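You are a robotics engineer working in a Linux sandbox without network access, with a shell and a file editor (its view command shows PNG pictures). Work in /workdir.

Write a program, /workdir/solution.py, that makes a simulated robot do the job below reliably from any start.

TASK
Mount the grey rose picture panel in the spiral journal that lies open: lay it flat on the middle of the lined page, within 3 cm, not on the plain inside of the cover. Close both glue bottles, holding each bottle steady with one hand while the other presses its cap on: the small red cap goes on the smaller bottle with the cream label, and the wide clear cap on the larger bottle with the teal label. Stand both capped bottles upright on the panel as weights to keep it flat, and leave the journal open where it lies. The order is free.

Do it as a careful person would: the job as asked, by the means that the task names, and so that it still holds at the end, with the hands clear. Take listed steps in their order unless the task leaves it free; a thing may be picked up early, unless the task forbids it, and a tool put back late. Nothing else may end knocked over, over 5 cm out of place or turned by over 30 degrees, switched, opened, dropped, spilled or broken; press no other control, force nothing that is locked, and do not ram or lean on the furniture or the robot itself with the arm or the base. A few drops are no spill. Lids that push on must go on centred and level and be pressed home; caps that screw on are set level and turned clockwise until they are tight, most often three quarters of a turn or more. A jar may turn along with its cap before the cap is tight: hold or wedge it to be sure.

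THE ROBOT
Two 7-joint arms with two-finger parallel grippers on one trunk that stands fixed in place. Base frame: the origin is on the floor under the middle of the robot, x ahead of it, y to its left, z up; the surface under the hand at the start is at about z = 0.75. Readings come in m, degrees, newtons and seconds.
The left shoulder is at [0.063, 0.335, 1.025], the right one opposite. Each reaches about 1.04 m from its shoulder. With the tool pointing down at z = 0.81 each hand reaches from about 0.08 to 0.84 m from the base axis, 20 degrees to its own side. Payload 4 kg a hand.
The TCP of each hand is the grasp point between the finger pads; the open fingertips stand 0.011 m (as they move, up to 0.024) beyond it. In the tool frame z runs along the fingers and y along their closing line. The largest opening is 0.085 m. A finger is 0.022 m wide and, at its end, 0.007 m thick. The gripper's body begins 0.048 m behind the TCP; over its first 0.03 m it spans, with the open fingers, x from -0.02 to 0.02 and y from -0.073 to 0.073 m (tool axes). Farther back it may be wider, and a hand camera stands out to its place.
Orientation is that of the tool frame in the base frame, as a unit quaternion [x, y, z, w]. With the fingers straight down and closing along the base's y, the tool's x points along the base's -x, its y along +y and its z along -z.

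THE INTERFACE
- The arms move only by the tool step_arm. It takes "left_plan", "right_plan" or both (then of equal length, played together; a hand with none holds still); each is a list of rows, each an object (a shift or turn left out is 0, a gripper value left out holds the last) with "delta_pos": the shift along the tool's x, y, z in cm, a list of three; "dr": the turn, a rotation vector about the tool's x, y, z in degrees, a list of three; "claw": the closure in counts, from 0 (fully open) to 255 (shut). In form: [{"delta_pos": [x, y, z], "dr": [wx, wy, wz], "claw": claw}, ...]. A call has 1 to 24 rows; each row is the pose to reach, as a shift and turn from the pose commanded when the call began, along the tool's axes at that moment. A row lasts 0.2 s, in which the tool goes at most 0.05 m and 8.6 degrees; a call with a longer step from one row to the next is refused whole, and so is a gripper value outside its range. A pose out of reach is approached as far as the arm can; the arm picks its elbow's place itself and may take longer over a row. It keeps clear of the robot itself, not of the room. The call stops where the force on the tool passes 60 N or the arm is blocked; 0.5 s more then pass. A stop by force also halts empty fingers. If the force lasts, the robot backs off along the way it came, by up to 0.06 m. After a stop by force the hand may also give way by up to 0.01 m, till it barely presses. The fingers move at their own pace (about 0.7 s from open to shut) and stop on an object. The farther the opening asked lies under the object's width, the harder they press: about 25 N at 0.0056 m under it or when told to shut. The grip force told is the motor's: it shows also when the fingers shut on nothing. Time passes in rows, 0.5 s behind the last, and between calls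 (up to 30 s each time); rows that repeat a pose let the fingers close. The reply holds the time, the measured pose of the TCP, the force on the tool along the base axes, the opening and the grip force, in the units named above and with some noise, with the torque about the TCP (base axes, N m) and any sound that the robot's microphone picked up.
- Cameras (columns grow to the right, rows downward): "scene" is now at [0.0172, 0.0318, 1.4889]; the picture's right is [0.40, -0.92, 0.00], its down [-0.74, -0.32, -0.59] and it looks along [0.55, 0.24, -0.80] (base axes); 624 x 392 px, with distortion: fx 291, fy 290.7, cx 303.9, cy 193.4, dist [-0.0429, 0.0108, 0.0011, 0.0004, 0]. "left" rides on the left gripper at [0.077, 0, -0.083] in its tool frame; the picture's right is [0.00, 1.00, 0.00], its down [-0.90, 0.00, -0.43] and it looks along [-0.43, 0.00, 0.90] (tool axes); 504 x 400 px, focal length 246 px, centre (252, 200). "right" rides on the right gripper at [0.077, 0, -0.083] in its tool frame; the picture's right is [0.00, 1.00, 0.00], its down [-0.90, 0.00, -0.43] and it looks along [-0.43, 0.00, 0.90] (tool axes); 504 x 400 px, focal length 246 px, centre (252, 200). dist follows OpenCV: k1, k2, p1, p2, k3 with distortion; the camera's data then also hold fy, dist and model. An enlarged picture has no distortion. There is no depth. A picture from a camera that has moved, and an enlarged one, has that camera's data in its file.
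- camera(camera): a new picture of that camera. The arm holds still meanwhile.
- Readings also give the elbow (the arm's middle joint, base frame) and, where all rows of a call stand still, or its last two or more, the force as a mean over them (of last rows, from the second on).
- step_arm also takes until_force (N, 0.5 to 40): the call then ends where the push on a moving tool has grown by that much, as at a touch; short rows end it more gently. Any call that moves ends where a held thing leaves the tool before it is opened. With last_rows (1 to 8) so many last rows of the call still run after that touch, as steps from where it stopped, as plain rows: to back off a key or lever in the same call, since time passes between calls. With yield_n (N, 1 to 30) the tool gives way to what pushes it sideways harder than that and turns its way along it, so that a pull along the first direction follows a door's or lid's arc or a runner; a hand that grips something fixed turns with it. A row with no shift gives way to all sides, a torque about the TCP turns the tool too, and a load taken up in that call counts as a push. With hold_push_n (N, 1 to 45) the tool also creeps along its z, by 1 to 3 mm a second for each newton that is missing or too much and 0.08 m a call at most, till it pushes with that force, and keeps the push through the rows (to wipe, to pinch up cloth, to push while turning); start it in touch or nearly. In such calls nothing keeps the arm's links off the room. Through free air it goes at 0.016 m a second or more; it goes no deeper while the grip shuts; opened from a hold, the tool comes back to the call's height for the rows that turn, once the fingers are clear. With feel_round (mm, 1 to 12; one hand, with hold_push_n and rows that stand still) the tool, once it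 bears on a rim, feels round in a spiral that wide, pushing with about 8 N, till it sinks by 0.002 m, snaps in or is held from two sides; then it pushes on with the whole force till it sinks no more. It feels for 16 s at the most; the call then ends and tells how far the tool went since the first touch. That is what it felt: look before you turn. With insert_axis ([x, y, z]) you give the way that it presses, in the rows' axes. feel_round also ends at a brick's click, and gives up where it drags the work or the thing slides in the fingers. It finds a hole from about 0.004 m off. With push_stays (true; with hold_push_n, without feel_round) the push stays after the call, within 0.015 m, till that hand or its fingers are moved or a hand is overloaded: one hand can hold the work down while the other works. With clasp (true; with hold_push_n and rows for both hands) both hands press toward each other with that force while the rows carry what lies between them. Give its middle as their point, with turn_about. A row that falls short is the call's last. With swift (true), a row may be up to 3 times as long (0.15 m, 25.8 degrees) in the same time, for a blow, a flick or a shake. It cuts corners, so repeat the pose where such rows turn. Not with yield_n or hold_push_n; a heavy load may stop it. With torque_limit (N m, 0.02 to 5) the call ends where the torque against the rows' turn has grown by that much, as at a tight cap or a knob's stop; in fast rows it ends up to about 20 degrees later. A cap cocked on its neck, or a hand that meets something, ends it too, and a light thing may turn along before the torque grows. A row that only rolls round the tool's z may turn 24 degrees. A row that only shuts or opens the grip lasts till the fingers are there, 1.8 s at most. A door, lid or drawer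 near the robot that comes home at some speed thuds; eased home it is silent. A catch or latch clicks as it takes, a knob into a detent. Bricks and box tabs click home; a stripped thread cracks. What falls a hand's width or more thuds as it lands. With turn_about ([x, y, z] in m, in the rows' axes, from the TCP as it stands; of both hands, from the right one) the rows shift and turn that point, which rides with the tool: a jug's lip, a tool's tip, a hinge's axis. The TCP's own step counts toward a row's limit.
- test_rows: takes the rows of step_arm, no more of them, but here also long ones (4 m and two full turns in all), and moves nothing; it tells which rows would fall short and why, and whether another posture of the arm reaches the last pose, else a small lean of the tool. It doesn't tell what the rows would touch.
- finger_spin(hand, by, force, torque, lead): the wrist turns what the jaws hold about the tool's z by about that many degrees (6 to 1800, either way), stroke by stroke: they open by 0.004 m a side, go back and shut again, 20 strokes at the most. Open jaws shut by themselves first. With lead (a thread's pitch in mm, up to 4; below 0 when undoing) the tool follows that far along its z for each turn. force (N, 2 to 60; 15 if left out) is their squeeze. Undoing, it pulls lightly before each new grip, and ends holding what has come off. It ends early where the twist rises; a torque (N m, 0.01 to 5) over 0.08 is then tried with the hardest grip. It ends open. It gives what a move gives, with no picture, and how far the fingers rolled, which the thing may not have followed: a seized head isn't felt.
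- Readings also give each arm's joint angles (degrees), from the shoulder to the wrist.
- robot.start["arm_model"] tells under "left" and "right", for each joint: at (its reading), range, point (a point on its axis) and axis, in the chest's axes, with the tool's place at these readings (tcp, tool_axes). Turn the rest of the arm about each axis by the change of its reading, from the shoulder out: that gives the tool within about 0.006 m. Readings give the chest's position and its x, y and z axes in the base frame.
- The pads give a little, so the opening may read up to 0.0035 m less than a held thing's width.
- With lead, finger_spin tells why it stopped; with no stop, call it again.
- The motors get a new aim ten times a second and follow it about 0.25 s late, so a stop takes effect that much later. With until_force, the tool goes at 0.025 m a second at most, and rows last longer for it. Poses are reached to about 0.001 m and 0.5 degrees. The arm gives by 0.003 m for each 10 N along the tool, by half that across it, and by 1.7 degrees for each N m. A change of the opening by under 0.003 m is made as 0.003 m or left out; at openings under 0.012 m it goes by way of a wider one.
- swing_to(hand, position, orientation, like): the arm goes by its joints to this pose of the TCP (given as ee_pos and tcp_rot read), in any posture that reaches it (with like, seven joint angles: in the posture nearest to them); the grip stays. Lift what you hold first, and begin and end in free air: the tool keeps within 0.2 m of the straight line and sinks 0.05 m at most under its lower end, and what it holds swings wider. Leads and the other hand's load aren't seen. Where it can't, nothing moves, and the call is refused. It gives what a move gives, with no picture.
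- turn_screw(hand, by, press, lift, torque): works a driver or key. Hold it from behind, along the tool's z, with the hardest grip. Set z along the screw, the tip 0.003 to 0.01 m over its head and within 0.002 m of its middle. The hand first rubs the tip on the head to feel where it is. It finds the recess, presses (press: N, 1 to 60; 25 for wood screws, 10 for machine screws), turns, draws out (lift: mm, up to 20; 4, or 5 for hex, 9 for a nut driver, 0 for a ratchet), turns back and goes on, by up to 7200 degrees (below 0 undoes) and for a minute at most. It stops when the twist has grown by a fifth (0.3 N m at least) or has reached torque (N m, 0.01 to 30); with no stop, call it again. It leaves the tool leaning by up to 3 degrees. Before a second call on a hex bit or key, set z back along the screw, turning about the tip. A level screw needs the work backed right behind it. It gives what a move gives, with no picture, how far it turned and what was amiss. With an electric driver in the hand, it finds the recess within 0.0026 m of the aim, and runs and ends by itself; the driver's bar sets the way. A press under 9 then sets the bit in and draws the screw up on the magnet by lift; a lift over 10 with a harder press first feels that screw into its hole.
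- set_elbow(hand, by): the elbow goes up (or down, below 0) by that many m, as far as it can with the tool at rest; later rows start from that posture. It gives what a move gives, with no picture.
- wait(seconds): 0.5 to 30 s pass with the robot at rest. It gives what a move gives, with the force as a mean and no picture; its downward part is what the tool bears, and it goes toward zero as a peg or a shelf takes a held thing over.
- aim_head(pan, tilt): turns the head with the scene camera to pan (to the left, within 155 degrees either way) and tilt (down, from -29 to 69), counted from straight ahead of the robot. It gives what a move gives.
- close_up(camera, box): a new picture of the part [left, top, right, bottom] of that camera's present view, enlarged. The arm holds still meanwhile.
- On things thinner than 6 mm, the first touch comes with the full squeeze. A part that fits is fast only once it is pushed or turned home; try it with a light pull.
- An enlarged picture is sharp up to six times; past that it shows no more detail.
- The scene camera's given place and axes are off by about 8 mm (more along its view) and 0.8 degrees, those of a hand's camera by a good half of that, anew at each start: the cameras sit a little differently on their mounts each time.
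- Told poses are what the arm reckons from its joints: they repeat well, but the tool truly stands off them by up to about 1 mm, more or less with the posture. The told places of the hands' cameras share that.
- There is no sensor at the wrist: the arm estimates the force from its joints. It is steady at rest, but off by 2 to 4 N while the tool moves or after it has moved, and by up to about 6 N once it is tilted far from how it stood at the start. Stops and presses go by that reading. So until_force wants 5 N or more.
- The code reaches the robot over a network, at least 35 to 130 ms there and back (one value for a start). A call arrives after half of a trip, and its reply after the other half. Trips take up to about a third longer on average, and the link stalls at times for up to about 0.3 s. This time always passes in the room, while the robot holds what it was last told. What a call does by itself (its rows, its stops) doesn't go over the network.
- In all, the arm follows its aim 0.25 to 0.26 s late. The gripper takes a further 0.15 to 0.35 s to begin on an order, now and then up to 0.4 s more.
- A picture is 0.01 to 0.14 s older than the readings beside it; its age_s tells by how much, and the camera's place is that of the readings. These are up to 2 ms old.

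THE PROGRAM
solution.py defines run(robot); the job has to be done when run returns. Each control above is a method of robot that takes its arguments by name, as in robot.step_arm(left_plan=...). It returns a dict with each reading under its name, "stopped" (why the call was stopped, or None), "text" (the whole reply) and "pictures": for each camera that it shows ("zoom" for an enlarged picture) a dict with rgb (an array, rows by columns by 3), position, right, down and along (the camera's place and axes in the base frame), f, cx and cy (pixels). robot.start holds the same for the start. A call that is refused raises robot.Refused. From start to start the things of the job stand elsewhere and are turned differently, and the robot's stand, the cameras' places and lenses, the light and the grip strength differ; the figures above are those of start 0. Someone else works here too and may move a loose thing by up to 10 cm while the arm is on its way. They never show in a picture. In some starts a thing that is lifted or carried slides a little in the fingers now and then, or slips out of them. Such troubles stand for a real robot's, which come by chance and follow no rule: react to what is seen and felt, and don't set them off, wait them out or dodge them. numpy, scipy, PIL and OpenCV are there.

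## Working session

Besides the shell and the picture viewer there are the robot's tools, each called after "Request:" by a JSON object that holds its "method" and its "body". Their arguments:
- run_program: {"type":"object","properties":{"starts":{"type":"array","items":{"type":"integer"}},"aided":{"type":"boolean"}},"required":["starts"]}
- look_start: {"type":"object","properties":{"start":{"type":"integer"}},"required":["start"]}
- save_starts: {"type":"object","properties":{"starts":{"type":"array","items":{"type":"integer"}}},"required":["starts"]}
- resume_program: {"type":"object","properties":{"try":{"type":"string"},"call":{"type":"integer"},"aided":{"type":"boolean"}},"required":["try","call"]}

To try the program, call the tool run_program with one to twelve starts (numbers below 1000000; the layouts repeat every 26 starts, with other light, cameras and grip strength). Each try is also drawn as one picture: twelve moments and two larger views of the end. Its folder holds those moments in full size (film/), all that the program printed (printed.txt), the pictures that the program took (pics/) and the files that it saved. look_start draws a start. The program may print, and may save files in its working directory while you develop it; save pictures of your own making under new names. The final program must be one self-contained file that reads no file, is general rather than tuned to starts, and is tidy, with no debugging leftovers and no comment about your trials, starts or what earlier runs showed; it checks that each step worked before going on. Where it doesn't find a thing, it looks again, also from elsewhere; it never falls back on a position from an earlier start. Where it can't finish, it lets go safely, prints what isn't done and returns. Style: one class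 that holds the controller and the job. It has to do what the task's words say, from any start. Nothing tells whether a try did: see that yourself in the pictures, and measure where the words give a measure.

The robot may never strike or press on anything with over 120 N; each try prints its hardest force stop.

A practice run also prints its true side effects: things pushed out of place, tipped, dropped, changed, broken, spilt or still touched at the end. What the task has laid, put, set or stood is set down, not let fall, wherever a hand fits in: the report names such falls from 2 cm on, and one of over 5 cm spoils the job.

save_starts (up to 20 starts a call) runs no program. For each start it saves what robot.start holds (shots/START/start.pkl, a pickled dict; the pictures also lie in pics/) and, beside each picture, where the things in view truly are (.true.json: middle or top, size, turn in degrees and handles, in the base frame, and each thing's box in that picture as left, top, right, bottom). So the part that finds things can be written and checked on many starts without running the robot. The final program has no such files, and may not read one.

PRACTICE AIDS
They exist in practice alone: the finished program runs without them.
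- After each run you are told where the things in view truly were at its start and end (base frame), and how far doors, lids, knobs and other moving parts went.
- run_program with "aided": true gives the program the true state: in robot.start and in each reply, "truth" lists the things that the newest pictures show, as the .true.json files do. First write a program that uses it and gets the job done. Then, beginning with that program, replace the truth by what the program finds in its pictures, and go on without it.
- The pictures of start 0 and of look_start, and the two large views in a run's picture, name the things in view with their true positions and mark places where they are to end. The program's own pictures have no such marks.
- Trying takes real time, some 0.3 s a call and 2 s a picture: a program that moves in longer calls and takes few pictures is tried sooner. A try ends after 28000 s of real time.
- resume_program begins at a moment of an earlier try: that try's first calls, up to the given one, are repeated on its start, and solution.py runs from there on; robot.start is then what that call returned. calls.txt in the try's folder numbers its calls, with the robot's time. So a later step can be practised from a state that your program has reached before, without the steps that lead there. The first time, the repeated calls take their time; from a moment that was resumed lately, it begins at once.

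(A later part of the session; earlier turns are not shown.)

```bash
cd /workdir; cat src/c_see.py
```

```text
    # ------------------------------------------------------------------ pictures

    def view(self, hand, picture):
        """A hand camera's picture with its true pose, and with the hand itself blanked out."""
        told = np.column_stack([picture['right'], picture['down'], picture['along']])
        turn = told @ CAMERA_AXES.T
        tool = (picture['position'] - turn @ CAMERA_AT, turn)
        eye, axes = self.chain(tool, self.mount.get(hand, (CAMERA_AT, CAMERA_AXES)))
        rgb = cv2.GaussianBlur(np.asarray(picture['rgb'], np.float32), (0, 0), 0.7)
        view = {'eye': eye, 'axes': axes, 'f': picture['f'], 'tool': tool, 'whole': rgb,
                'centre': np.array([picture['cx'], picture['cy']])}
        half = self.gap(hand) / 2
        tip = self.fingertip(2 * half) - 0.002
        hidden = np.zeros(rgb.shape[:2], np.uint8)
        parts = [list(product((0.0, 0.034), (-0.045, 0.045), (-0.037, -0.075)))]
        for side in (-1, 1):
            pad = (side * (half - 0.0005), side * (half + 0.012))
            parts.append(list(product((-0.012, 0.012), pad, (tip, tip - 0.04))))
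            parts.append(list(product((-0.015, 0.015), pad, (tip - 0.032,)))
                         + list(product((-0.02, 0.02), (side * 0.012, side * 0.078), (-0.062,)))
                         + list(product((-0.015, 0.015), (side * (0.05 + 0.6 * half),), (tip - 0.048,))))
        for part in parts:
            corners = self.project(view, tool[0] + np.array(part) @ turn.T)
            cv2.fillConvexPoly(hidden, cv2.convexHull(corners.astype(np.int32)), 1)
        view['rgb'] = np.where(hidden[..., None] > 0, np.float32(np.nan), rgb)
        return view

    def look(self, hand, at=None, size=None):
        """Takes a picture; with a point and a size, an enlarged one of that much around the point."""
        if at is None:
            return self.view(hand, self.call('camera', camera=hand)['pictures'][hand])
        f, centre, (height, width) = self.lens[hand]
        eye, axes = self.chain(self.pose(hand), self.mount[hand])
        middle = self.project({'eye': eye, 'axes': axes, 'f': f, 'centre': centre}, at)
        half = np.clip(size / 2 * f / np.linalg.norm(at - eye), 36, height / 2)
        half = half * np.array([width / height, 1])
        middle = np.clip(middle, half, [width, height] - half)
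        box = [int(v) for v in (*(middle - half), *(middle + half))]
        return self.view(hand, self.call('close_up', camera=hand, box=box)['pictures']['zoom'])

    @staticmethod
    def project(view, points):
        seen = (np.asarray(points) - view['eye']) @ view['axes']
        return view['centre'] + view['f'] * seen[..., :2] / np.maximum(seen[..., 2:], 1e-3)

    def probe(self, view, points):
        """The colours that a view shows at points in space; NaN where it shows nothing."""
        pixels = (self.project(view, points) - 0.5).astype(np.float32).reshape(-1, 2)
        padded = np.resize(np.clip(pixels, -9, 9999), (len(pixels) // 1024 + 1, 1024, 2))
        colours = cv2.remap(view['rgb'], padded, None, cv2.INTER_LINEAR,
                            borderMode=cv2.BORDER_CONSTANT, borderValue=(np.nan,) * 3)
        return colours.reshape(-1, 3)[:len(pixels)].reshape(np.shape(points))

    @staticmethod
    def grid(xs, ys, z):
        return np.stack(np.broadcast_arrays(xs[:, None], ys[None, :], z), -1)

    @staticmethod
    def mean(values, axis=None, least=1, empty=0.0):
        """Mean of the values that were seen, or `empty` where there are fewer than `least`."""
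        count = np.isfinite(values).sum(axis)
        return np.where(count >= least, np.nansum(values, axis) / np.maximum(count, 1), empty)

    @staticmethod
    def tone(colours, kind):
        """One number for each colour, high for that kind of colour."""
        r, g, b = np.moveaxis(colours, -1, 0)
        if kind == 'pale':
            return b
        if kind == 'light':
            return g
        if kind == 'red':
            return np.maximum(r - g - np.abs(g - b), 0)
        if kind == 'redness':
            return 255 * np.maximum(r - g - np.abs(g - b), 0) / (r + 20)
        if kind == 'teal':
            return (np.minimum(g, b) - r) / (g + 20)
        if kind == 'green':
            return (g - np.maximum(r, b)) / (g + 20)
        wood = (g > 0.48 * r) & (g < 0.82 * r) & (b < 0.72 * g) & (r > 25)
        return np.where(np.isnan(r), np.nan, wood)

    def contrast(self, view, inner, outer, kind):
        a, b = (self.tone(self.probe(view, points), kind) for points in (inner, outer))
        return (a - b) / (a + b + 20)

    # ------------------------------------------------------------------ shapes and their fit

    def outline(self, name, eye, spacing=0.0015):
        """Points and outward normals of a round thing's outline from an eye, in its own frame."""
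        heights, radii = self.profile(name)
        facing = np.arctan2(eye[1], eye[0])
        points, tangents = [], []

        def ring(height, radius, angle):
            return np.stack(np.broadcast_arrays(radius * np.cos(angle), radius * np.sin(angle), height), -1)

        for height, radius in zip(heights, radii):
            angles = facing + np.linspace(0, 2 * np.pi, 2 * int(np.pi * radius / spacing) + 4, endpoint=False)
            points.append(ring(height, radius, angles))
            tangents.append(ring(0.0, 1.0, angles + np.pi / 2))
        for h0, h1, r0, r1 in zip(heights, heights[1:], radii, radii[1:]):
            slope = (r1 - r0) / (h1 - h0)
            cosine = (r0 + slope * (eye[2] - h0)) / max(np.hypot(*eye[:2]), 1e-6)
            along = np.arange(h0 + spacing / 2, h1, spacing)
            for side in (-1, 1) if abs(cosine) < 1 else ():
                angle = facing + side * np.arccos(cosine)
                points.append(ring(along, r0 + slope * (along - h0), angle))
                tangents.append(ring(np.ones_like(along), slope, angle))
        points = np.vstack(points)
        rays = self.unit(points - eye)
        normals = self.unit(np.cross(np.vstack(tangents), rays))
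        normals *= np.sign(np.sum(normals * (points - [0, 0, 1] * points), 1) + 1e-12)[:, None]
        depth = np.linspace(-1, 1, 161)[:, None] * heights[-1]
        beside = (points + 0.0003 * normals)[:, None] + depth * rays[:, None]
        covered = np.hypot(beside[..., 0], beside[..., 1]) < np.interp(beside[..., 2], heights, radii, 0, 0)
        return points[~covered.any(1)], normals[~covered.any(1)]

    @staticmethod
    def frame_edges(half, sides=range(4), share=0.85):
        """Points and outward normals along sides (+x, +y, -x, -y) of a flat rectangle."""
        points, normals = [], []
        for side in sides:
            normal = np.roll([1.0, 0.0], side % 2) * (1 if side < 2 else -1)
            for t in np.linspace(-share, share, 20):
                points.append([*((normal + t * normal[::-1]) * half), 0.0])
                normals.append([*normal, 0.0])
        return np.array(points), np.array(normals)

    def fit(self, views, edges, pose, spread, kind, reaches, noise=1.0, slack=0.0003):
        """Moves a pose until the edges of its shape lie on edges in the pictures.

        edges(eye) gives points and normals in the shape's frame; the tone falls along the normals.
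        spread is the doubt in the shift and the turn, noise that in the pictures and slack that in the shape.
        Returns the pose and the share of edges met.
        """
        spread = np.maximum(spread, 1e-7)

        def placed(x):
            return pose[0] + x[:3], Rotation.from_rotvec(x[3:]).as_matrix() @ pose[1]

        def misses(x):
            origin, turn = placed(x)
            return np.concatenate([np.sum((self.project(view, origin + local @ turn.T) - found) * across, 1)
                                   for view, local, found, across in targets])

        x = np.zeros(6)
        for reach in reaches:
            origin, turn = placed(x)
            steps = np.linspace(-reach, reach, 25)
            targets, shown = [], 0
            for view in views:
                local, normals = edges(turn.T @ (view['eye'] - origin))
                lines = origin + (local[:, None] + steps[:, None] * normals[:, None]) @ turn.T
                tones = self.tone(self.probe(view, lines), kind)
                seen = np.isfinite(tones).all(1)
                if not seen.any():
                    continue
                local, lines, tones = local[seen], lines[seen], tones[seen]
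                fall = np.maximum(-np.gradient(cv2.blur(tones, (3, 1)), axis=1), 0)
                peak = np.argmax(fall * (1 - 0.6 * (steps / reach) ** 2), 1)
                rows = np.arange(len(peak))
                weight = np.maximum(fall - 0.5 * fall[rows, peak, None], 0) + 1e-9
                weight *= np.abs(np.arange(25) - peak[:, None]) <= 5
                pixels = self.project(view, lines)
                found = np.sum(weight[..., None] * pixels, 1) / weight.sum(1)[:, None]
                before, after = tones[rows, np.maximum(peak - 6, 0)], tones[rows, np.minimum(peak + 6, 24)]
                real = (before - after) / (before + after + 20) > 0.03
                span = pixels[:, -1] - pixels[:, 0]
                tolerance = noise * max(0.7, slack * view['f'] / np.linalg.norm(view['eye'] - origin))
                targets.append((view, local[real], found[real], self.unit(span)[real] / tolerance))
                shown += len(local)
            if sum(len(target[1]) for target in targets) < 12:
                return pose, 0.0
            x = least_squares(lambda v: np.r_[misses(v), v / spread], x, x_scale=spread, loss='soft_l1').x
        return placed(x), np.sum(np.abs(misses(x)) < 1.5) / shown

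    def fit_round(self, views, name, pose, doubt, reaches):
        """Fits a bottle or cap, which may shift over the desk and, where it lies, turn on it."""
        kind = 'red' if name == 'red cap' else 'pale'
        spacing = self.profile(name)[0][-1] / 50
        spread = np.array([doubt, doubt, 0, 0, 0, 0 if self.upright(pose) else 0.25])
        return self.fit(views, lambda eye: self.outline(name, eye, spacing), pose, spread, kind, reaches,
                        slack=0.0006 if name in CAP_OF else 0.0003)

    def calibrate(self, hand, picture):
        """Finds how a camera sits on its mount from the grey sides of the open finger pads."""
        view = self.view(hand, picture)
        view['rgb'] = view['whole']
        self.lens[hand] = (view['f'], view['centre'], view['rgb'].shape[:2])
        corners = np.array([[0.0444, -0.0268], [0.0443, 0.0079], [0.0496, 0.0079], [0.0497, -0.0268]])
        borders = [(0, 1, 0.06, 0.94, 16, (-1, 0)), (3, 2, 0.06, 0.7, 12, (1, 0)), (0, 3, 0.2, 0.8, 8, (0, -1))]
        points, normals, groups = [], [], []
        for side, (group, (a, b, first, last, count, normal)) in product((-1, 1), enumerate(borders)):
            for t in np.linspace(first, last, count):
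                y, z = corners[a] + t * (corners[b] - corners[a])
                points.append([0.011, side * y, z] - CAMERA_AT)
                normals.append([0, side * normal[0], normal[1]])
                groups.append(group)
        points, normals, groups, turn = np.array(points), np.array(normals, float), np.array(groups), view['tool'][1]
        shifts = np.array(list(product(np.arange(-0.018, 0.0181, 0.0012), repeat=3)))
        spots = view['eye'] + (shifts[:, None] + points[::2]) @ turn.T
        step = 0.0012 * normals[::2] @ turn.T
        contrast = np.clip(self.contrast(view, spots - step, spots + step, 'light'), -0.15, 0.25)
        best = shifts[np.argmax(sum(self.mean(contrast[:, groups[::2] == k], 1) for k in range(3)))]
        (origin, fitted), share = self.fit([view], lambda eye: (points, normals), (view['eye'] + turn @ best, turn),
                                           np.repeat([0.004, 0.004], 3), 'light', (0.002, 0.0012, 0.0012))
        if share > 0.6:
            self.mount[hand] = (CAMERA_AT + fitted.T @ (view['eye'] - origin), fitted.T @ turn @ CAMERA_AXES)
        return share > 0.6

    # ------------------------------------------------------------------ finding things

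    def area(self, step, z, near=None, within=0.14):
        """A grid over the desk's part that the arms reach, or around a point."""
        low, high = (self.desk, (1.0, 0.56)) if near is None else (near[:2] - within, near[:2] + within)
        return self.grid(np.arange(low[0], high[0], step), np.arange(low[1], high[1], step), z)

    @staticmethod
    def peaks(spots, scores, count, apart):
        """The best spots, each some way from the better ones."""
        scores, chosen = np.array(scores, float), []
        while len(chosen) < count and len(scores) and scores.max() > 0:
            chosen.append(int(np.argmax(scores)))
            scores[np.linalg.norm(spots - spots[chosen[-1]], axis=1) < apart] = 0
        return chosen

    def outline_score(self, views, name, feet, width):
        """How well a pale round thing that stood at each of the feet would stand out in the views."""
        scores = np.full((len(views), len(feet)), np.nan)
        cells = np.unique(np.floor(feet / 0.05), axis=0, return_inverse=True)[1].ravel()
        for (k, view), cell in product(enumerate(views), np.unique(cells)):
            here = feet[cells == cell]
            if np.isnan(self.probe(view, here + 0.01 * UP)).all():
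                continue
            points, normals = self.outline(name, view['eye'] - here.mean(0), 0.005)
            spots = here[:, None] + points
            contrast = self.contrast(view, spots - width * normals, spots + width * normals, 'pale')
            scores[k, cells == cell] = self.mean(np.clip(contrast, -0.1, 0.25) * 4, 1, 0.6 * len(points), np.nan)
        return np.nansum(scores, 0) / np.maximum(np.isfinite(scores).sum(0), min(len(views), 1.6))

    def tones(self, views, points, kind):
        """Each view's tone at points; brightness is counted in units of the red of that view's wood."""
        scales = [self.exposure(view) if kind in ('pale', 'red') else 1 for view in views]
        return np.array([self.tone(self.probe(view, points), kind) / scale for view, scale in zip(views, scales)])

    def shows(self, views, points, kind):
        """The mean tone at points over the views that show them."""
        return self.mean(self.tones(views, points, kind), 0, empty=np.nan)

    def exposure(self, view):
        if 'exposure' not in view:
            colours = view['rgb'][::4, ::4].reshape(-1, 3)
            wood = colours[self.tone(colours, 'wood') == 1]
            view['exposure'] = np.clip(np.median(wood[:, 0]), 55, 140) if len(wood) > 200 else 95.0
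        return view['exposure']

    def find_bottle(self, views, name, near, least):
        """The pose of an upright bottle, told from other things by its outline and its label."""
        top = self.profile(name)[0][-1]
        feet = self.area(0.003, TABLE, near).reshape(-1, 3)
        feet = feet[self.off_journal(feet) > 0]
        for share in (0.55, 0.78):
            feet = feet[np.fmin.reduce(self.tones(views, feet + share * top * UP, 'pale')) > 0.45]
        if not len(feet):
            return None
        scores = self.outline_score(views, name, feet, 0.003)
        best, best_score = None, 0.0
        for k in self.peaks(feet, scores, 4, 0.025):
            pose, share = self.fit_round(views, name, (feet[k], np.eye(3)), 0.01, (0.005, 0.003))
            label, shoulder = (self.teal_share(views, name, pose, band) for band in ((0.11, 0.35), (0.6, 0.78)))
            self.note(name, feet[k], scores[k], share, label, shoulder)
            if (label > 0.25) == (name == 'tacky bottle') and shoulder < 0.25 and share * scores[k] > best_score:
                best, best_score = pose, share * scores[k]
        return best if best_score > least else None

    def find_on_journal(self, views, name):
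        """The pose of a capped bottle that stands on the journal, where only its coloured part stands out."""
        kind, least, bottom, top, radius = MARK[name]
        feet = self.area(0.002, PAGE + 0.001, self.page[0] + PAGE_HALF[1] * self.page[1][:, 1], 0.18)
        feet = feet[self.off_journal(feet) < 0]
        inside = list(product((-0.7, 0, 0.7), np.linspace(bottom + 0.003, top - 0.003, 4)))
        outside = [*product((-1, 1), (bottom, top)), (0, bottom - 0.006), (0, top + 0.006)]
        scores = []
        for view in views:
            facing = self.unit((view['eye'] - feet) * [1, 1, 0])
            across = np.cross(UP, facing)
            points = [radius * (side * across + np.sqrt(1 - side ** 2) * facing) + z * UP for side, z in inside]
            points += [(radius + 0.004) * side * across + radius * (not side) * facing + z * UP for side, z in outside]
            tones = self.tone(self.probe(view, feet + np.array(points)), kind)
            steep = self.unit(view['eye'] - feet)[:, 2] > np.cos(np.radians(14))
            coloured = np.where(np.isnan(tones) | steep, np.nan, tones > least)
            scores.append(coloured[:len(inside)].mean(0) - 0.5 * coloured[len(inside):].mean(0))
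        scores = np.nansum(scores, 0) / np.maximum(np.isfinite(scores).sum(0), min(len(views), 1.4))
        self.note('on journal', name, scores.max())
        return (feet[scores >= scores.max() - 0.03].mean(0), np.eye(3)) if scores.max() > 0.22 else None

    def teal_share(self, views, name, pose, band):
        """How much of a bottle looks teal, where it faces the cameras, between two shares of its height."""
        heights, radii = self.profile(name)
        levels = np.linspace(*band, 8)[:, None] * PROFILES[name][-1][0] / 1000
        radius, tones = np.interp(levels, heights, radii), []
        for view in views:
            toward = pose[1].T @ (view['eye'] - pose[0])
            angles = np.arctan2(toward[1], toward[0]) + np.radians(np.arange(-50, 51, 10))
            wall = np.stack(np.broadcast_arrays(radius * np.cos(angles), radius * np.sin(angles), levels), -1)
            tones.append(self.tone(self.probe(view, pose[0] + wall @ pose[1].T), 'teal'))
        return float(self.mean(np.where(np.isnan(tones), np.nan, np.array(tones) > 0.04)))

    def find_clear_cap(self, views, near=None):
        """The pose of the clear cap where it stands on its mouth."""
        feet = self.area(0.002, TABLE, near).reshape(-1, 3)
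        pale = self.shows(views, feet + 0.016 * UP, 'pale')
        feet = feet[(pale > 0.45) & (pale < 1.7) & (np.linalg.norm(feet - SHOULDER['left'], axis=1) < 0.93)]
        around = [self.unit(np.array([x, y, 0.0])) for x, y in product((-1, 0, 1), repeat=2) if x or y]
        wood = self.shows(views, feet[:, None] + 0.034 * np.array(around), 'wood')
        feet = feet[self.mean(wood, 1) > 0.3]
        if not len(feet):
            return None
        scores = self.outline_score(views, 'clear cap', feet, 0.002)
        best, best_score = None, 0.0
        for k in self.peaks(feet, scores, 4, 0.015):
            pose, share = self.fit_round(views, 'clear cap', (feet[k], np.eye(3)), 0.01, (0.004, 0.0025))
            self.note('clear', feet[k], scores[k], share)
            if share * scores[k] > best_score:
                best, best_score = pose, share * scores[k]
        return best if best_score > 0.35 else None

    def lying_red_cap(self, middle, way):
        """The pose of the red cap when it lies about a point with its tip that way."""
        way = self.unit(way * [1, 1, 0])
        return np.r_[(middle - 0.0126 * way)[:2], TABLE + 0.009], self.along(self.unit(way - 0.1 * UP))

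    def find_red_cap(self, views, near=None):
        """The pose of the red cap's mouth, its z toward the tip, where it lies on its side or stands."""
        step, guesses = 0.001, []
        spots = self.area(step, TABLE + 0.008, near)
        for view in views:
            red = np.nan_to_num(self.tone(self.probe(view, spots), 'redness')) > 92
            _, labels, stats, _ = cv2.connectedComponentsWithStats(red.astype(np.uint8))
            for label in np.flatnonzero(np.abs(stats[:, cv2.CC_STAT_AREA] * step ** 2 - 4.7e-4) < 3.3e-4):
                blob = spots[labels == label]
                middle, ray = blob.mean(0), view['eye'] - blob.mean(0)
                _, sizes, axes = np.linalg.svd(blob - middle, full_matrices=False)
                if 0.004 < sizes[0] / np.sqrt(len(blob)) < 0.0125:
                    guesses += [self.lying_red_cap(middle, side * axes[0]) for side in (1, -1)]
                    guesses.append((middle + 0.005 * ray / ray[2] - 0.013 * UP, np.eye(3)))
        fits = [self.fit_round(views, 'red cap', guess, 0.01, (0.004, 0.002, 0.0015)) for guess in guesses]
        self.note('red', *[v for pose, share in fits for v in (pose[0][:2], pose[1][2, 2], share)][:36])
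        pose, share = max(fits, key=lambda fit: fit[1], default=(None, 0))
        return pose if share > 0.45 else None

    def closer_red_cap(self, pose):
        """Tells from an enlarged picture which end of the lying red cap is its mouth."""
        middle = pose[0] + 0.0126 * pose[1][:, 2]
        views = [self.look('left', middle, 0.1)]
        fits = [self.fit_round(views, 'red cap', self.lying_red_cap(middle, side * pose[1][:, 2]), 0.01,
                               (0.004, 0.002, 0.0015)) for side in (1, -1)]
        self.note('closer', fits[0][1], fits[1][1])
        closer, share = max(fits, key=lambda fit: fit[1])
        return closer if share > 0.5 else pose

    def find_panel(self, views, near=None, level=TABLE):
        """The panel's pose, x along its length: a white band round a darker field with a pink rose."""
        spots = self.area(0.003, level + 0.001, near)
        rose = cv2.blur(np.nan_to_num(self.shows(views, spots, 'red')), (7, 7))
        pale = cv2.blur(np.nan_to_num(self.shows(views, spots, 'pale')), (7, 7))
        centres = spots[(rose > 0.12) & (pale > 0.5) & ((self.off_journal(spots) < 0) == (level == PAGE))]
        band, normals = self.frame_edges((0.054, 0.0435))
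        band, normals = band[::2], normals[::2]
        best, best_score = None, 0.3
        for yaw in np.arange(0, 180, 4) if len(centres) else ():
            turn = self.turned(UP, yaw)
            white = centres[:, None] + band @ turn.T
            contrast = self.mean(np.array([self.contrast(view, white, white - 0.012 * normals @ turn.T, 'light')
                                           for view in views]), 0, empty=np.nan)
            sides = self.mean(np.clip(contrast, -0.1, 0.3).reshape(len(centres), 4, -1) / 0.3, 2, 3)
            scores = np.sort(sides, 1)[:, :3].mean(1)
            if scores.max() > best_score:
                best, best_score = (centres[np.argmax(scores)], turn), scores.max()
        if best is None:
            return None
        inner, inward = self.frame_edges((0.051, 0.0405))
        outer, outward = self.frame_edges((0.06, 0.051), (1, 3))
        edges = (np.vstack([inner, outer]), np.vstack([-inward, outward])) if level == TABLE else (inner, -inward)
        pose, share = self.fit(views, lambda eye: edges, best, np.array([0.01, 0.01, 0, 0, 0, 0.1]), 'light',
                               (0.005, 0.003), noise=2.0)
        self.note('panel', best[0], best_score, share)
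        return pose if share > 0.6 else None

    def find_page(self, views):
        """The lined page's pose: that half of the open journal's white oblong which shows ruling."""
        step = 0.006
        spots = self.area(step, PAGE, np.array([0.5, 0.1]), 0.6)
        white = np.clip(np.nan_to_num(self.shows(views, spots, 'pale')), 0, 1.2).astype(np.float32)
        offsets = self.grid(*[np.arange(-35, 36) * step] * 2, 0.0)
        best, best_score = None, 0.5
        for yaw in range(0, 180, 3):
            turn = self.turned(UP, yaw)
            outside = np.max(np.abs(offsets @ turn)[..., :2] - [PAGE_HALF[0], 2 * PAGE_HALF[1]], -1)
            inner, rim = outside < 0, (outside >= 0) & (outside < 0.02)
            scores = cv2.filter2D(white, -1, inner / inner.sum() - rim / rim.sum(), borderType=cv2.BORDER_CONSTANT)
            if scores.max() > best_score:
                best, best_score = (spots[np.unravel_index(np.argmax(scores), scores.shape)], turn), scores.max()
        if best is None:
            return None
        halves = [self.chain(best, ([0, -side * PAGE_HALF[1], 0], np.diag([side, side, 1]))) for side in (1, -1)]
        ruling = [max(self.ruling(view, half) for view in views) for half in halves]
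        edges = self.frame_edges(PAGE_HALF, (0, 2, 3))
        pose, share = self.fit(views, lambda eye: edges, halves[np.argmax(ruling)],
                               np.array([0.02, 0.02, 0, 0, 0, 0.1]), 'pale', (0.016, 0.008, 0.004), noise=2.0)
        self.note('page', best_score, ruling, share)
        return pose if share > 0.5 else None

    def ruling(self, view, page):
        """How strongly a half of the journal shows fine lines that run toward the spiral."""
        local = self.grid(np.arange(-0.07, 0.07, 0.0004), np.arange(-0.045, 0.045, 0.002), 0.0)
        shade = self.mean(self.tone(self.probe(view, page[0] + local @ page[1].T), 'pale'), 1, empty=np.nan)
        shade = shade[np.isfinite(shade)].astype(np.float32)[None]
        return float(np.median(np.abs(shade - cv2.blur(shade, (25, 1))))) if shade.size > 200 else 0.0

    def find_edge(self, views, start, way, length):
        """How far from a point on the desk its edge lies that way: the first long, straight change of colour."""
        across = np.arange(0, 0.5, 0.001)
        along = np.linspace(-length / 2, length / 2, 60)
        lines = start + across[:, None, None] * way + along[:, None] * np.cross(UP, way)
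        change = []
        for view in views:
            colours = np.log(self.probe(view, lines) + 10)
            change.append(np.linalg.norm(colours[6:] - colours[:-6], axis=2))
        change = self.mean(np.array(change), 0, empty=np.nan)
        change = np.where(np.isfinite(change).sum(1) > 30, np.nanpercentile(
            np.where(np.isfinite(change).any(1)[:, None], change, 0), 35, axis=1), 0)
        first = np.flatnonzero(change > max(0.12, 3 * np.median(change[:100])))
        self.note('edge', np.median(change[:100]), change[first[0]:first[0] + 12].max() if len(first) else change.max())
        if not len(first):
            return None
        weight = change[first[0]:first[0] + 12]
        weight = np.maximum(weight - 0.6 * weight.max(), 0)
        return float(np.average(across[first[0] + 3:][:len(weight)], weights=weight))

    def find_lamp(self, views):
        """The middle of the desk lamp's round green foot."""
        step = 0.005
        spots = self.area(step, TABLE + 0.01, np.array([0.6, 0.0]), 0.6)
        green = (np.nan_to_num(self.shows(views, spots, 'green')) > 0.03).astype(np.float32)
        disc = cv2.getStructuringElement(cv2.MORPH_ELLIPSE, (2 * round(0.085 / step) + 1,) * 2)
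        scores = cv2.filter2D(green, -1, disc / disc.sum(), borderType=cv2.BORDER_CONSTANT)
        self.note('lamp', scores.max())
        return spots[np.unravel_index(np.argmax(scores), scores.shape)] if scores.max() > 0.3 else None

    def map_desk(self, views):
        """Notes for each cell of the desk how far it is from anything that is not bare wood."""
        spots = self.area(0.004, TABLE)
        wood = np.nan_to_num(self.shows(views, spots, 'wood')) > 0.3
        wood[0], wood[:, 0] = False, False
        wood = cv2.morphologyEx(wood.astype(np.uint8), cv2.MORPH_OPEN, np.ones((2, 2), np.uint8))
        self.bare = cv2.distanceTransform(wood, cv2.DIST_L2, 5) * 0.004
```

```bash
cd /workdir; cat src/d_job.py | head -330
```

```text
    def find(self, name, views, near=None, least=0.25):
        if name == 'panel':
            return self.find_panel(views, self.page[0], PAGE) or self.find_panel(views, near)
        if name in CAP_OF:
            on_journal = name in self.capped and self.find_on_journal(views, name)
            return on_journal or self.find_bottle(views, name, near, least)
        return self.find_clear_cap(views, near) if name == 'clear cap' else self.find_red_cap(views, near)

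    def find_room(self, views):
        """Finds the desk's edges and the lamp."""
        middle = np.array([0.5, -0.1, TABLE])
        front, right = (self.find_edge(views, middle, -way, length) for way, length in zip(np.eye(3), (0.5, 0.34)))
        self.lamp = self.find_lamp(views)
        if front and right:
            self.desk = middle[:2] - [front, right - 0.003]

    def follow_page(self, views):
        """Finds the lined page anew; a panel that lies on it has gone along with it."""
        page = self.find_page(views)
        if page and self.panel_laid():
            self.things['panel'] = self.chain(page, self.chain(self.inverse(self.page), self.things['panel']))
        self.page = page or self.page

    def look_from(self, poses):
        """A picture from each hand at its pose, or from as near to it as the hand gets."""
        with self.attempt():
            self.move_hands(poses)
        return [self.look(hand) for hand in poses]

    def journal_views(self):
        """Slanting views of the journal from both sides, which show the labels and caps of bottles on it."""
        turns = {hand: self.tool(-80 * side, 50) for hand, side in SIDE.items()}
        return self.look_from({hand: (self.page[0] + 0.25 * UP - 0.35 * turn[:, 2] * [1, 1, 0], turn)
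                               for hand, turn in turns.items()})

    def survey(self):
        """Looks over the desk with both hands' cameras, also from elsewhere, until all things are found."""
        for hand in SIDE:
            self.go_home(hand)
        views, found = self.journal_views() if self.capped else [], {}
        wanted = [*CAP_OF] + [cap for name, cap in CAP_OF.items() if name not in self.capped]
        for sweep, least in zip(SWEEPS, (0.42, 0.25)):
            for place in sweep:
                views += self.look_from({hand: self.lookout(hand, place) for hand in SIDE})
            self.checkpoint('survey', views)
            if self.desk is None:
                self.find_room(views)
            self.follow_page(views)
            if self.desk is None or self.page is None:
                continue
            for name in wanted:
                found[name] = found.get(name) or self.find(name, views, None, least)
            found['panel'] = self.things['panel'] if self.weighted else found.get('panel') or self.find('panel', views)
            if all(found.values()):
                break
        if found.get('red cap') and not self.upright(found['red cap']):
            found['red cap'] = self.closer_red_cap(found['red cap'])
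        self.move_hands({hand: self.lookout(hand, HOME) for hand in SIDE})
        if not found:
            raise Trouble('the journal or the edges of the desk were not found')
        self.things = {name: pose for name, pose in found.items() if pose}
        self.map_desk(views)
        self.note('survey', self.page[0], *[v for name, pose in self.things.items() for v in (name, pose[0])])

    def look_again(self, hand, name):
        """Finds a thing anew from where a hand is, and tells how far it is from where it was."""
        was = self.things[name]
        pose = None
        if name != 'panel':
            top = self.profile(name)[0][-1]
            view = self.look(hand, was[0] + top / 2 * was[1][:, 2], top + 0.03)
            self.checkpoint('again', [view])
            pose, share = self.fit_round([view], name, was, 0.005, (0.006, 0.003, 0.0015))
            self.note('again', name, 1000 * (pose[0] - was[0]), share)
            pose = pose if share > 0.45 else None
        pose = pose or self.find(name, [self.look(hand)], was[0])
        if pose is None:
            raise Trouble(f'the {name} is not where it was')
        self.things[name] = pose
        return np.linalg.norm(pose[0] - was[0])

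    # ------------------------------------------------------------------ taking and setting down

    def best_grasp(self, hand, name, grasps, but=()):
        """Of (pose, cost) pairs, the one in reach with the best mix of room and cost, and its room."""
        obstacles, best = self.obstacles(hand, (name, *but)), (-np.inf, None, -np.inf)
        for grasp, cost in sorted(grasps, key=lambda pair: pair[1]):
            if 0.03 - cost < best[0]:
                break
            poses = [self.backed(grasp, by) for by in (0, 0.03, 0.06, 0.1)]
            if self.in_reach(hand, poses[0]) and self.in_reach(hand, poses[-1]):
                room = self.apart(self.swept(hand, poses, OPENING[name]), obstacles).min()
                best = max(best, (min(room, 0.03) - cost, grasp, room), key=lambda entry: entry[0])
        return best[1:]

    def holding(self, name, foot, bearing):
        """The pose in which the right hand holds an upright bottle by its body."""
        turn = self.tool(bearing, 70)
        return foot + HOLD_HEIGHT[name] * UP - 0.003 * turn[:, 2], turn

    def bottle_grasp(self, name, bearings=range(-40, 135, 5)):
        grasps = [(self.holding(name, self.things[name][0], bearing), 0.0002 * abs(bearing - 60)) for bearing in bearings]
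        return self.best_grasp('right', name, grasps)

    def lying_grasp(self, cap, turn):
        """The fingertips just over the desk on both sides of a lying cap, and how deep it would sit between them."""
        mouth, axis = self.things[cap][0], self.things[cap][1][:, 2]
        radius, grip = self.profile(cap)[1][0], mouth + 0.008 * axis
        middle = grip + 0.007 * np.sign(axis @ turn[:, 0]) * turn[:, 0]
        lowest = middle[2] - 0.011 * abs(turn[2, 0]) - (radius + 0.009) * abs(turn[2, 1])
        depth = (lowest - mouth[2] + radius) / -turn[2, 2]
        return (middle + (depth - self.fingertip(2 * radius)) * turn[:, 2] + 0.004 * UP, turn), depth

    def cap_grasp(self, cap, but=()):
        """A grasp from above that leaves the cap's mouth free: a standing cap by its top, a lying one across."""
        mouth, axis = self.things[cap][0], self.things[cap][1][:, 2]
        grasps = []
        if axis[2] > 0.9:
            above = mouth + (self.fingertip(0) + self.profile(cap)[0][-1] - 0.016) * UP
            grasps = [((above, self.tool(bearing)), 0.0001 * abs(bearing - 45)) for bearing in range(-120, 150, 15)]
        elif -160 < self.bearing(axis) < 30:
            for roll in range(-12, 13, 2):
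                turn = self.tool(self.bearing(axis), 2 + np.degrees(np.arcsin(axis[2])))
                grasp, depth = self.lying_grasp(cap, self.turned(self.unit(axis * [1, 1, 0]), roll) @ turn)
                grasps += [(grasp, -depth)] if depth > 0.004 else []
        return self.best_grasp('left', cap, grasps, but)

    def shifting_grasp(self, cap, but=()):
        """Any grasp on a lying cap, with the hand leaning and askew as far as reach and room demand."""
        axis, grasps = self.things[cap][1][:, 2], []
        for facing, skew, lean, roll in product((1, -1), range(-20, 21, 10), range(-20, 51, 10), range(-20, 21, 4)):
            bearing = self.bearing(facing * axis) + skew
            turn = self.turned(self.turned(UP, bearing)[:, 0], roll) @ self.tool(bearing, lean)
            grasp, depth = self.lying_grasp(cap, turn)
            if depth > 0.0015 and abs(bearing) < 130:
                grasps.append((grasp, 0.0002 * abs(skew) - 4 * min(depth, 0.006)))
        return self.best_grasp('left', cap, grasps, but)

    def reach_for(self, hand, name, choose):
        """Brings the open fingers round a thing, looking again on the way in case it has been moved."""
        self.set_gap(hand, OPENING[name])
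        for _ in range(3):
            grasp, room = choose(name)
            if room < 0.003:
                raise Trouble(f'no room or reach to take the {name}')
            self.travel(hand, self.backed(grasp, 0.1))
            for back in (0.04, 0.0):
                was = self.things[name]
                if self.look_again(hand, name) > 0.012:
                    break
                if self.upright(self.things[name]):
                    grasp = (grasp[0] + self.things[name][0] - was[0], grasp[1])
                else:
                    grasp = self.chain(self.things[name], self.chain(self.inverse(was), grasp))
                self.move(hand, self.backed(grasp, back), 0.015)
            else:
                return
            self.move(hand, self.backed(grasp, 0.1))
        raise Trouble(f'the {name} keeps changing its place')

    def grip(self, hand, name):
        self.set_gap(hand, 0)
        self.held[hand] = (name, self.chain(self.inverse(self.pose(hand)), self.things.pop(name)))
        self.taken[hand] = self.pose(hand)
        self.note('grip', name, self.gap(hand) * 1000, 1000 * self.held[hand][1][0])
        if self.lost(hand):
            raise Trouble(f'the {name} is not in the fingers')

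    def in_hand(self, hand):
        return self.chain(self.pose(hand), self.held[hand][1])

    def release(self, hand):
        """Opens the fingers, gently at first, and draws them back."""
        name = self.held[hand][0]
        self.things[name] = self.in_hand(hand)
        del self.held[hand]
        self.set_gap(hand, self.gap(hand) + 0.012)
        self.move(hand, self.backed(self.pose(hand), 0.07), 0.015)

    def take_bottle(self, name):
        grasp, room = self.bottle_grasp(name)
        if grasp and room < 0.008:
            self.make_room(self.swept('right', [grasp, self.backed(grasp, 0.1)]), name)
        self.grip_bottle(name)

    def grip_bottle(self, name):
        if self.pose('right')[1][2, 2] < -0.5:
            self.swing('right', (np.array([0.62, -0.1, 1.03]), self.tool(45, 70)), 'level')
        self.reach_for('right', name, self.bottle_grasp)
        self.grip('right', name)

    def carry_bottle(self, foot, bearing):
        """Carries the held bottle just high enough to clear things even if it slides, and sets it down upright."""
        name = self.held['right'][0]
        level = self.in_hand('right')[0][2]
        lift = max(foot[2], level, TABLE + 0.008) + 0.031
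        self.move('right', self.raised(self.pose('right'), lift - level), 0.01)
        self.travel('right', self.raised(self.holding(name, foot, bearing), lift - foot[2]), low=True)
        self.touch('right', lift - foot[2], 7)
        self.note('down', name, 1000 * (self.in_hand('right')[0] - foot))
        self.release('right')
        self.things[name] = (foot, np.eye(3))

    def free_spots(self, name, ideal):
        """Bare places on the desk for a bottle, the nearest to an ideal one first."""
        spots = self.area(0.004, TABLE)[::4, ::4][self.bare[::4, ::4] > 0.034]
        others = [pose[0] for other, pose in self.things.items() if other != name]
        spots = spots[cdist(spots, others).min(1) > 0.09] if others else spots
        return spots[np.argsort(np.linalg.norm(spots[:, :2] - ideal, axis=1))]

    def can_hold(self, name, foot, bearing, room):
        """Whether the right hand has the reach and the room to set a bottle down and draw back."""
        poses = [self.backed(self.holding(name, foot, bearing), by) for by in (0, 0.05, 0.1)]
        return all(self.in_reach('right', pose) for pose in poses) and self.apart(
            self.placed(self.hand_balls(0.055), poses), self.obstacles('right', (name,))).min() > room

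    def make_room(self, balls, but=None):
        """Sets aside any bottle that stands where a hand or its load has to go."""
        for name in CAP_OF:
            if name == but or name not in self.things or self.on_panel(name):
                continue
            if self.apart(self.placed(self.thing_balls(name), [self.things[name]]), balls)[0] > 0.012:
                continue
            self.note('park', name)
            self.grip_bottle(name)
            for foot, bearing in product(self.free_spots(name, self.page[0][:2] + [0.27, -0.22]), (60, 40, 80, 20)):
                clear = self.apart(self.placed(self.thing_balls(name), [(foot, np.eye(3))]), balls)[0] > 0.04
                if clear and self.can_hold(name, foot, bearing, 0.02):
                    break
            else:
                raise Trouble(f'no place to set the {name} aside')
            self.carry_bottle(foot, bearing)

    # ------------------------------------------------------------------ the panel

    def panel_frame(self):
        """The panel's pose, level and with its x away from the robot."""
        centre, turn = self.things['panel']
        return centre, self.turned(UP, (self.bearing(turn[:, 0]) + 90) % 180 - 90)

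    def drag_poses(self, goal):
        """The fingertips' way on top of the panel: first to the goal's distance from the robot, then sideways."""
        frame = self.panel_frame()
        facing = -90 if self.bearing(frame[1][:, 0]) > -20 else 90
        press = np.array([0, 0.02, self.fingertip(0.066)]), self.tool(facing)
        corner = np.array([goal[0][0], *frame[0][1:]]), goal[1]
        return [self.chain(pose, press) for pose in (frame, corner, goal)]

    def drag_panel(self, hand, goal):
        """Draws the panel toward a goal under two fingertips, and looks how far it has followed them."""
        for _ in range(3):
            way = self.drag_poses(goal)
            load = ('panel', self.chain(self.inverse(way[0]), self.panel_frame()))
            self.make_room(self.swept(hand, self.path(way), 0.066, load))
            if self.pose(hand)[1][2, 2] > -0.5:
                self.go_home(hand)
            self.set_gap(hand, 0.066)
            self.travel(hand, self.raised(way[0], 0.17))
            if self.look_again(hand, 'panel') < 0.015:
                break
        first, *way = self.drag_poses(goal)
        height = 0.024 if self.off_journal(first[0]) < PANEL_HALF[0] + 0.02 else 0.012
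        self.travel(hand, self.raised(first, height))
        if not self.touch(hand, height, 5):
            raise Trouble('the fingertips did not meet the panel')
        self.call('step_arm', **{hand + '_plan': [{}] * 3}, hold_push_n=9)
        for position, turn in way:
            self.move(hand, (np.r_[position[:2], self.pose(hand)[0][2]], turn), 0.008, hold_push_n=9)
        self.things['panel'] = goal
        self.move(hand, self.raised(self.pose(hand), 0.02), 0.01)
        self.move(hand, self.raised(self.pose(hand), 0.15))
        self.look_again(hand, 'panel')

    def edge_place(self):
        """The panel's pose with a long side over the desk's right edge."""
        x = np.clip(0.41, self.desk[0] + 0.1, self.desk[0] + 0.18)
        return np.array([x, self.desk[1] + PANEL_HALF[1] - 0.037, TABLE + 0.001]), np.eye(3)

    def overhangs(self):
        offset, turn = self.chain(self.inverse(self.edge_place()), self.panel_frame())
        self.note('overhang', 1000 * offset, self.bearing(turn[:, 0]))
        return abs(offset[0]) < 0.03 and offset[1] < 0.011 and abs(self.bearing(turn[:, 0])) < 12

    def panel_grasp(self, centre, turn):
        """Fingers level with the desk's top, one over and one under the panel's overhanging side."""
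        pinch = np.r_[(centre - (PANEL_HALF[1] - 0.02) * turn[:, 1])[:2], TABLE + 0.0005]
        for skew in range(2, 26, 4):
            grasp = self.backed((pinch, self.tool(self.bearing(turn[:, 1]) - skew, 90, 90)), self.fingertip(0))
            if self.in_reach('right', grasp) and self.in_reach('right', self.backed(grasp, 0.05)):
                return grasp
        raise Trouble('the panel is out of reach at the edge')

    def laying_pose(self, in_hand):
        """The tool's pose when the panel slopes down to the page with its far side in place."""
        slope = self.page[1] @ self.turned([1, 0, 0], -35)
        far = self.page[0] + PANEL_HALF[1] * self.page[1][:, 1] + 0.0025 * UP
        return self.chain((far - PANEL_HALF[1] * slope[:, 1], slope), self.inverse(in_hand))

    def carrying_poses(self, frame):
        """The grasp on the panel where it overhangs, and the ends of its way over the desk to the page."""
        grasp = self.panel_grasp(*frame)
        above = self.raised(self.laying_pose(self.chain(self.inverse(grasp), frame)), 0.028)
        return grasp, (np.r_[grasp[0][:2], above[0][2]], above[1]), above

    def bring_to_edge(self):
        """Clears the panel's whole way of bottles and draws it part way over the desk's edge."""
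        goal = self.edge_place()
        grasp, *way = self.carrying_poses(goal)
        self.make_room(self.swept('right', self.path([*way, self.raised(way[-1], -0.028)]), 0.017,
                                  ('panel', self.chain(self.inverse(grasp), goal))))
        for _ in range(5):
            if self.overhangs():
                return
            self.drag_panel('right', goal)
        raise Trouble('the panel did not come to overhang the edge')

    def lay_panel(self):
        """Takes the overhanging panel by its faces, slopes it onto the page and draws the fingers out."""
        hand, toward = 'right', self.page[1][:, 1]
        self.things['panel'] = self.panel_frame()
        grasp, lifted, above = self.carrying_poses(self.things['panel'])
        self.go_home(hand)
        self.set_gap(hand, OPENING['panel'])
        steep = self.turned(grasp[1][:, 0] * np.sign(np.cross(grasp[1][:, 0], grasp[1][:, 2])[2]), -45) @ grasp[1]
        self.travel(hand, (self.backed(grasp, 0.08)[0] + 0.11 * UP, steep))
        self.move(hand, self.backed(grasp, 0.05))
        self.move(hand, grasp, 0.015)
        self.grip(hand, 'panel')
        self.move(hand, self.raised(grasp, 0.03), 0.01)
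```

```bash
cd /workdir; cat src/d_job.py | tail -n +331
```

```text
        self.travel(hand, lifted, low=True)
        self.travel(hand, above, low=True)
        self.move(hand, self.raised(above, -0.028), 0.006)
        del self.held[hand]
        self.set_gap(hand, 0.0168)
        turn = above[1]
        under = turn[:, 1] * -np.sign(turn[2, 1])
        tip = self.page[0] - (PANEL_HALF[1] - 0.013) * toward + 0.004 * UP
        resting = self.backed((tip - 0.016 * under, turn), self.fingertip(0))
        self.move(hand, resting, 0.006)
        self.move(hand, (resting[0] - 0.03 * toward, turn), 0.004)
        self.move(hand, self.raised(self.pose(hand), 0.05), 0.02)

    def place_panel(self):
        if self.off_journal(self.things['panel'][0]) < 0:
            self.drag_panel('left', self.raised(self.page, 0.001))
        else:
            self.bring_to_edge()
            self.checkpoint('pushed')
            self.lay_panel()

    # ------------------------------------------------------------------ the bottles

    def capping_pose(self, in_hand, mouth, bearing):
        """The left hand's pose with the cap upright, its camera facing the hand that holds the bottle."""
        turn = self.along(UP, in_hand[1][:, 2])
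        facing = bearing if turn[2, 2] < -0.7 else bearing - 180
        turn = self.turned(UP, facing - self.bearing(turn @ [1, 0, 1])) @ turn
        return mouth - turn @ in_hand[0], turn

    def capping_place(self, name, fetch):
        """A bare spot where both hands have room to cap the held bottle, and the holding hand's bearing."""
        cap = CAP_OF[name]
        load = (cap, self.chain(self.inverse(fetch), self.things[cap]))
        fetching = self.swept('left', [fetch, self.backed(fetch, 0.1)], OPENING[cap])
        others = self.obstacles('left', (name, cap))[len(self.swept('right', [fetch])[0]):]
        standing = self.upright(self.things[cap])
        ideal = self.page[0][:2] + ([0.13, -0.27] if standing else [0.21, -0.22])
        for foot, bearing in product(self.free_spots(name, ideal), (55, 40, 70, 85) if standing else (70, 60, 80)):
            poses = [self.capping_pose(load[1], foot + (SEAT_HEIGHT[name] + by) * UP, bearing) for by in (0, 0.05)]
            poses.append(self.backed(poses[0], 0.07))
            if not all(self.in_reach('left', pose) for pose in poses) or not self.can_hold(name, foot, bearing, 0.02):
                continue
            holder = self.swept('right', [self.holding(name, foot, bearing)])
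            if min(self.apart(self.swept('left', poses, 0.03, load), others).min(), self.apart(holder, fetching)[0]) > 0.025:
                return foot, bearing
        raise Trouble(f'no place to cap the {name}')

    def take_cap(self, cap, choose):
        self.reach_for('left', cap, choose)
        if not self.upright(self.things[cap]):
            self.set_gap('left', 2 * self.profile(cap)[1][0] + 0.005)
            self.touch('left', 0.004, 5)
        self.grip('left', cap)
        self.move('left', self.raised(self.pose('left'), 0.018), 0.006)

    def room_for_cap(self, cap, choose, but=None):
        """Sets aside the bottles that stand in the way of a grasp on a cap, and returns that grasp."""
        grasp, room = choose(cap, (but,))
        if grasp is None:
            raise Trouble(f'the {cap} is out of reach')
        if room < 0.008:
            self.make_room(self.swept('left', [grasp, self.backed(grasp, 0.1)], OPENING[cap]), but)
        return choose(cap, (but,))[0]

    def shift_cap(self, cap):
        """Moves a lying cap to a bare spot where the fingers can come straight down on it."""
        self.room_for_cap(cap, self.shifting_grasp)
        self.take_cap(cap, self.shifting_grasp)
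        in_hand, radius = self.held['left'][1], self.profile(cap)[1][0]
        forward = self.pose('left')[1][:, 0] * np.sign(in_hand[1][0, 2])
        turn = self.turned(UP, np.clip(-self.bearing(self.turned(UP, 90) @ forward), -80, 80))
        turn = turn @ self.pose('left')[1]
        for spot in self.free_spots(cap, self.page[0][:2] + [0.27, -0.14]):
            goal = (spot + (radius + 0.02) * UP - turn @ in_hand[0], turn)
            room = self.apart(self.swept('left', [goal, self.backed(goal, 0.07)]), self.obstacles('left')).min()
            if room > 0.03 and self.in_reach('left', goal) and self.in_reach('left', (spot + 0.03 * UP, self.tool(0))):
                break
        else:
            raise Trouble(f'no place to lay the {cap}')
        self.travel('left', goal, low=True)
        self.touch('left', 0.02, 5)
        self.release('left')
        axis = self.unit(turn @ [np.sign(in_hand[1][0, 2]), 0, 0] * [1, 1, 0]) + self.things[cap][1][:, 2] * UP
        self.things[cap] = (spot + radius * UP, self.along(self.unit(axis)))
        self.look_again('left', cap)

    def check_red_cap(self):
        """Makes sure that both ends of the held red cap still show where the fingers took it."""
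        origin, turn = self.in_hand('left')
        view = self.look('left', origin + 0.014 * turn[:, 2], 0.07)
        view['rgb'] = view['whole']
        points, normals = self.outline('red cap', turn.T @ (view['eye'] - origin))
        inner, outer = (origin + (points + by * normals) @ turn.T for by in (-0.004, 0.004))
        contrast = self.contrast(view, inner, outer, 'redness')[np.argsort(normals[:, 2])]
        self.note('sight', np.median(contrast[:3]), np.median(contrast[-3:]))
        if not min(np.median(contrast[:3]), np.median(contrast[-3:])) > 0.35:
            raise Trouble('the red cap has shifted in the fingers')

    def press_down(self, name):
        """Presses the held cap down on the held bottle, harder if it does not snap home at once."""
        for push in (14, 24):
            self.move('left', self.raised(self.pose('left'), -0.016), 0.0016, until_force=push)
            self.note('press', 1000 * (self.in_hand('left')[0] - self.in_hand('right')[0]), self.state['left_ft_force'])
            if name in self.closed:
                return

    def put_cap_on(self, name, bearing):
        """Brings the cap over the held bottle's nozzle and presses it down until it snaps home."""
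        def over(height, aside=0.0):
            mouth = self.in_hand('right')[0] + height * UP + aside * self.turned(UP, bearing)[:, 1]
            return self.capping_pose(self.held['left'][1], mouth, bearing)

        seat, top = SEAT_HEIGHT[name], self.profile(name)[0][-1]
        self.travel('left', over(top + 0.02, 0.06), low=True)
        self.move('left', over(top + 0.02), 0.015)
        if self.pose('left')[1][2, 2] > -0.7:
            self.check_red_cap()
        self.capped.add(name)
        self.move('left', over(top + 0.001), 0.008)
        self.touch('left', top - seat - 0.004, 5)
        self.note('touch', 1000 * (self.in_hand('left')[0] - self.in_hand('right')[0]))
        if (self.in_hand('left')[0] - self.in_hand('right')[0])[2] > seat + 0.005:
            down = self.pose('left')[1].T @ -UP
            self.call('step_arm', left_plan=[{}] * 4, hold_push_n=12, feel_round=3, insert_axis=down.tolist())
        self.press_down(name)
        if name not in self.closed:
            raise Trouble(f'the cap did not snap onto the {name}')

    def leave_cap(self):
        cap = self.held['left'][0]
        self.release('left')
        del self.things[cap]
        self.go_home('left')

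    def close_bottle(self, name):
        """Caps a bottle on the bare desk; the right hand holds it throughout and afterwards."""
        cap = CAP_OF[name]
        for _ in range(3):
            if not self.upright(self.things[cap]) and self.cap_grasp(cap, CAP_OF)[0] is None:
                self.shift_cap(cap)
        self.go_home('left')
        self.checkpoint('shifted')
        fetch = self.room_for_cap(cap, self.cap_grasp, name)
        self.take_bottle(name)
        foot, bearing = self.capping_place(name, fetch)
        self.note('station', foot, bearing)
        self.carry_bottle(foot, bearing)
        self.reach_for('right', name, lambda _: self.bottle_grasp(name, (bearing, bearing + 5, bearing + 10)))
        self.grip('right', name)
        self.checkpoint('held')
        self.take_cap(cap, self.cap_grasp)
        self.put_cap_on(name, bearing)
        self.leave_cap()
        self.checkpoint('capped')

    def press_again(self, name):
        """Feels for the cap on a bottle where it is in doubt, and presses it home if it is there."""
        cap = CAP_OF[name]
        self.take_bottle(name)
        mouth = self.in_hand('right')[0] + SEAT_HEIGHT[name] * UP
        grasp = (mouth + (self.fingertip(0) + self.profile(cap)[0][-1] - 0.012) * UP,
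                 self.tool(self.bearing(self.pose('right')[1][:, 2])))
        self.set_gap('left', OPENING[cap])
        self.travel('left', self.raised(grasp, 0.04))
        self.move('left', grasp, 0.01)
        self.things[cap] = (mouth, np.eye(3))
        self.capped.discard(name)
        self.grip('left', cap)
        self.capped.add(name)
        self.press_down(name)
        self.closed.add(name)
        self.leave_cap()

    def stand_on_panel(self, name):
        if 'right' not in self.held:
            self.take_bottle(name)
        foot = self.things['panel'][0] + self.page[1] @ ON_PANEL[name]
        for room, bearing in product((0.012, 0.004), (70, 80, 60, 90, 50, 100)):
            if self.can_hold(name, foot, bearing, room):
                break
        else:
            raise Trouble(f'no room for the {name} on the panel')
        self.carry_bottle(foot, bearing)
        self.weighted = True

    # ------------------------------------------------------------------ the job

    def panel_laid(self):
        return 'panel' in self.things and np.linalg.norm(self.page[0] - self.things['panel'][0]) < 0.016

    def on_panel(self, name):
        if name not in self.things or 'panel' not in self.things:
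            return False
        offset = self.chain(self.inverse(self.things['panel']), self.things[name])[0]
        return bool(np.all(np.abs(offset) < [PANEL_HALF[0] - 0.015, PANEL_HALF[1] - 0.015, 0.008]))

    def undone(self):
        """What is left to do, by the latest look."""
        return ([] if self.panel_laid() else ['lay the panel on the lined page']) + [
            task for name in CAP_OF for task, done in ((f'cap the {name}', name in self.closed),
                                                       (f'stand the {name} on the panel', self.on_panel(name)))
            if not done]

    def next_step(self):
        """Does the first part of the job whose things were found."""
        if 'panel' in self.things and not self.panel_laid():
            return self.place_panel()
        for name, cap in CAP_OF.items():
            if name not in self.things:
                continue
            if name not in self.closed:
                (self.close_bottle if cap in self.things else self.press_again)(name)
            elif self.on_panel(name) or not self.panel_laid():
                continue
            if name in self.closed and self.panel_laid() and not self.on_panel(name):
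                self.stand_on_panel(name)
            return
        raise Trouble('not all things were found')

    def put_back(self, hand):
        """Takes a hand's load back over the place where it last stood; a bottle that hangs loose stays where it is."""
        name, (place, turn) = self.held[hand][0], self.taken[hand]
        if self.span(self.pose(hand), self.taken[hand])[0] < 0.006 or name in CAP_OF and self.lost(hand):
            return
        height = self.pose(hand)[0][2] - place[2]
        rise = 0.05 if hand == 'left' else max(0.04 - height, 0.005)
        self.move(hand, self.raised(self.pose(hand), rise), 0.01)
        self.capped -= {bottle for bottle, cap in CAP_OF.items() if cap == name and not self.lost(hand)}
        self.travel(hand, self.raised((place, turn), height + rise), low=True)

    def put_down(self, hand):
        height = self.pose(hand)[0][2] - self.taken[hand][0][2]
        if height > 0.003:
            self.move(hand, self.raised(self.pose(hand), -height), 0.004, until_force=8)

    def let_go(self):
        """Frees both hands, setting down what they still hold."""
        for hand in [hand for hand in SIDE if hand in self.held]:
            for step in (self.put_back, self.put_down):
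                if self.gap(hand) > 0.0005:
                    with self.attempt():
                        step(hand)
            with self.attempt():
                self.release(hand)

    def prepare(self):
        """Calibrates the hands' cameras and rolls the wrists to the middle of their range."""
        pictures = {hand: self.robot.start['pictures'][hand] for hand in SIDE}
        rolls = {hand: -side * self.state[hand + '_joint angles'][6] for hand, side in SIDE.items()}
        for hand in SIDE:
            self.calibrate(hand, pictures[hand])
        self.call('step_arm', **{hand + '_plan': [{'dr': [0, 0, rolls[hand] * row / 8]} for row in range(1, 9)]
                                 for hand in SIDE})
        for hand in SIDE:
            self.move(hand, self.lookout(hand, HOME))
            if hand not in self.mount and not self.calibrate(hand, self.call('camera', camera=hand)['pictures'][hand]):
                self.mount[hand] = (CAMERA_AT, CAMERA_AXES)

    def run(self):
        self.prepare()
        for _ in range(ROUNDS):
            with self.attempt():
                self.survey()
                if not self.undone():
                    print('The job is done.')
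                    return
                self.checkpoint('step')
                self.next_step()
            self.let_go()
        print('Not done:', '; '.join(self.undone()))


def run(robot):
    JournalJob(robot).run()
```

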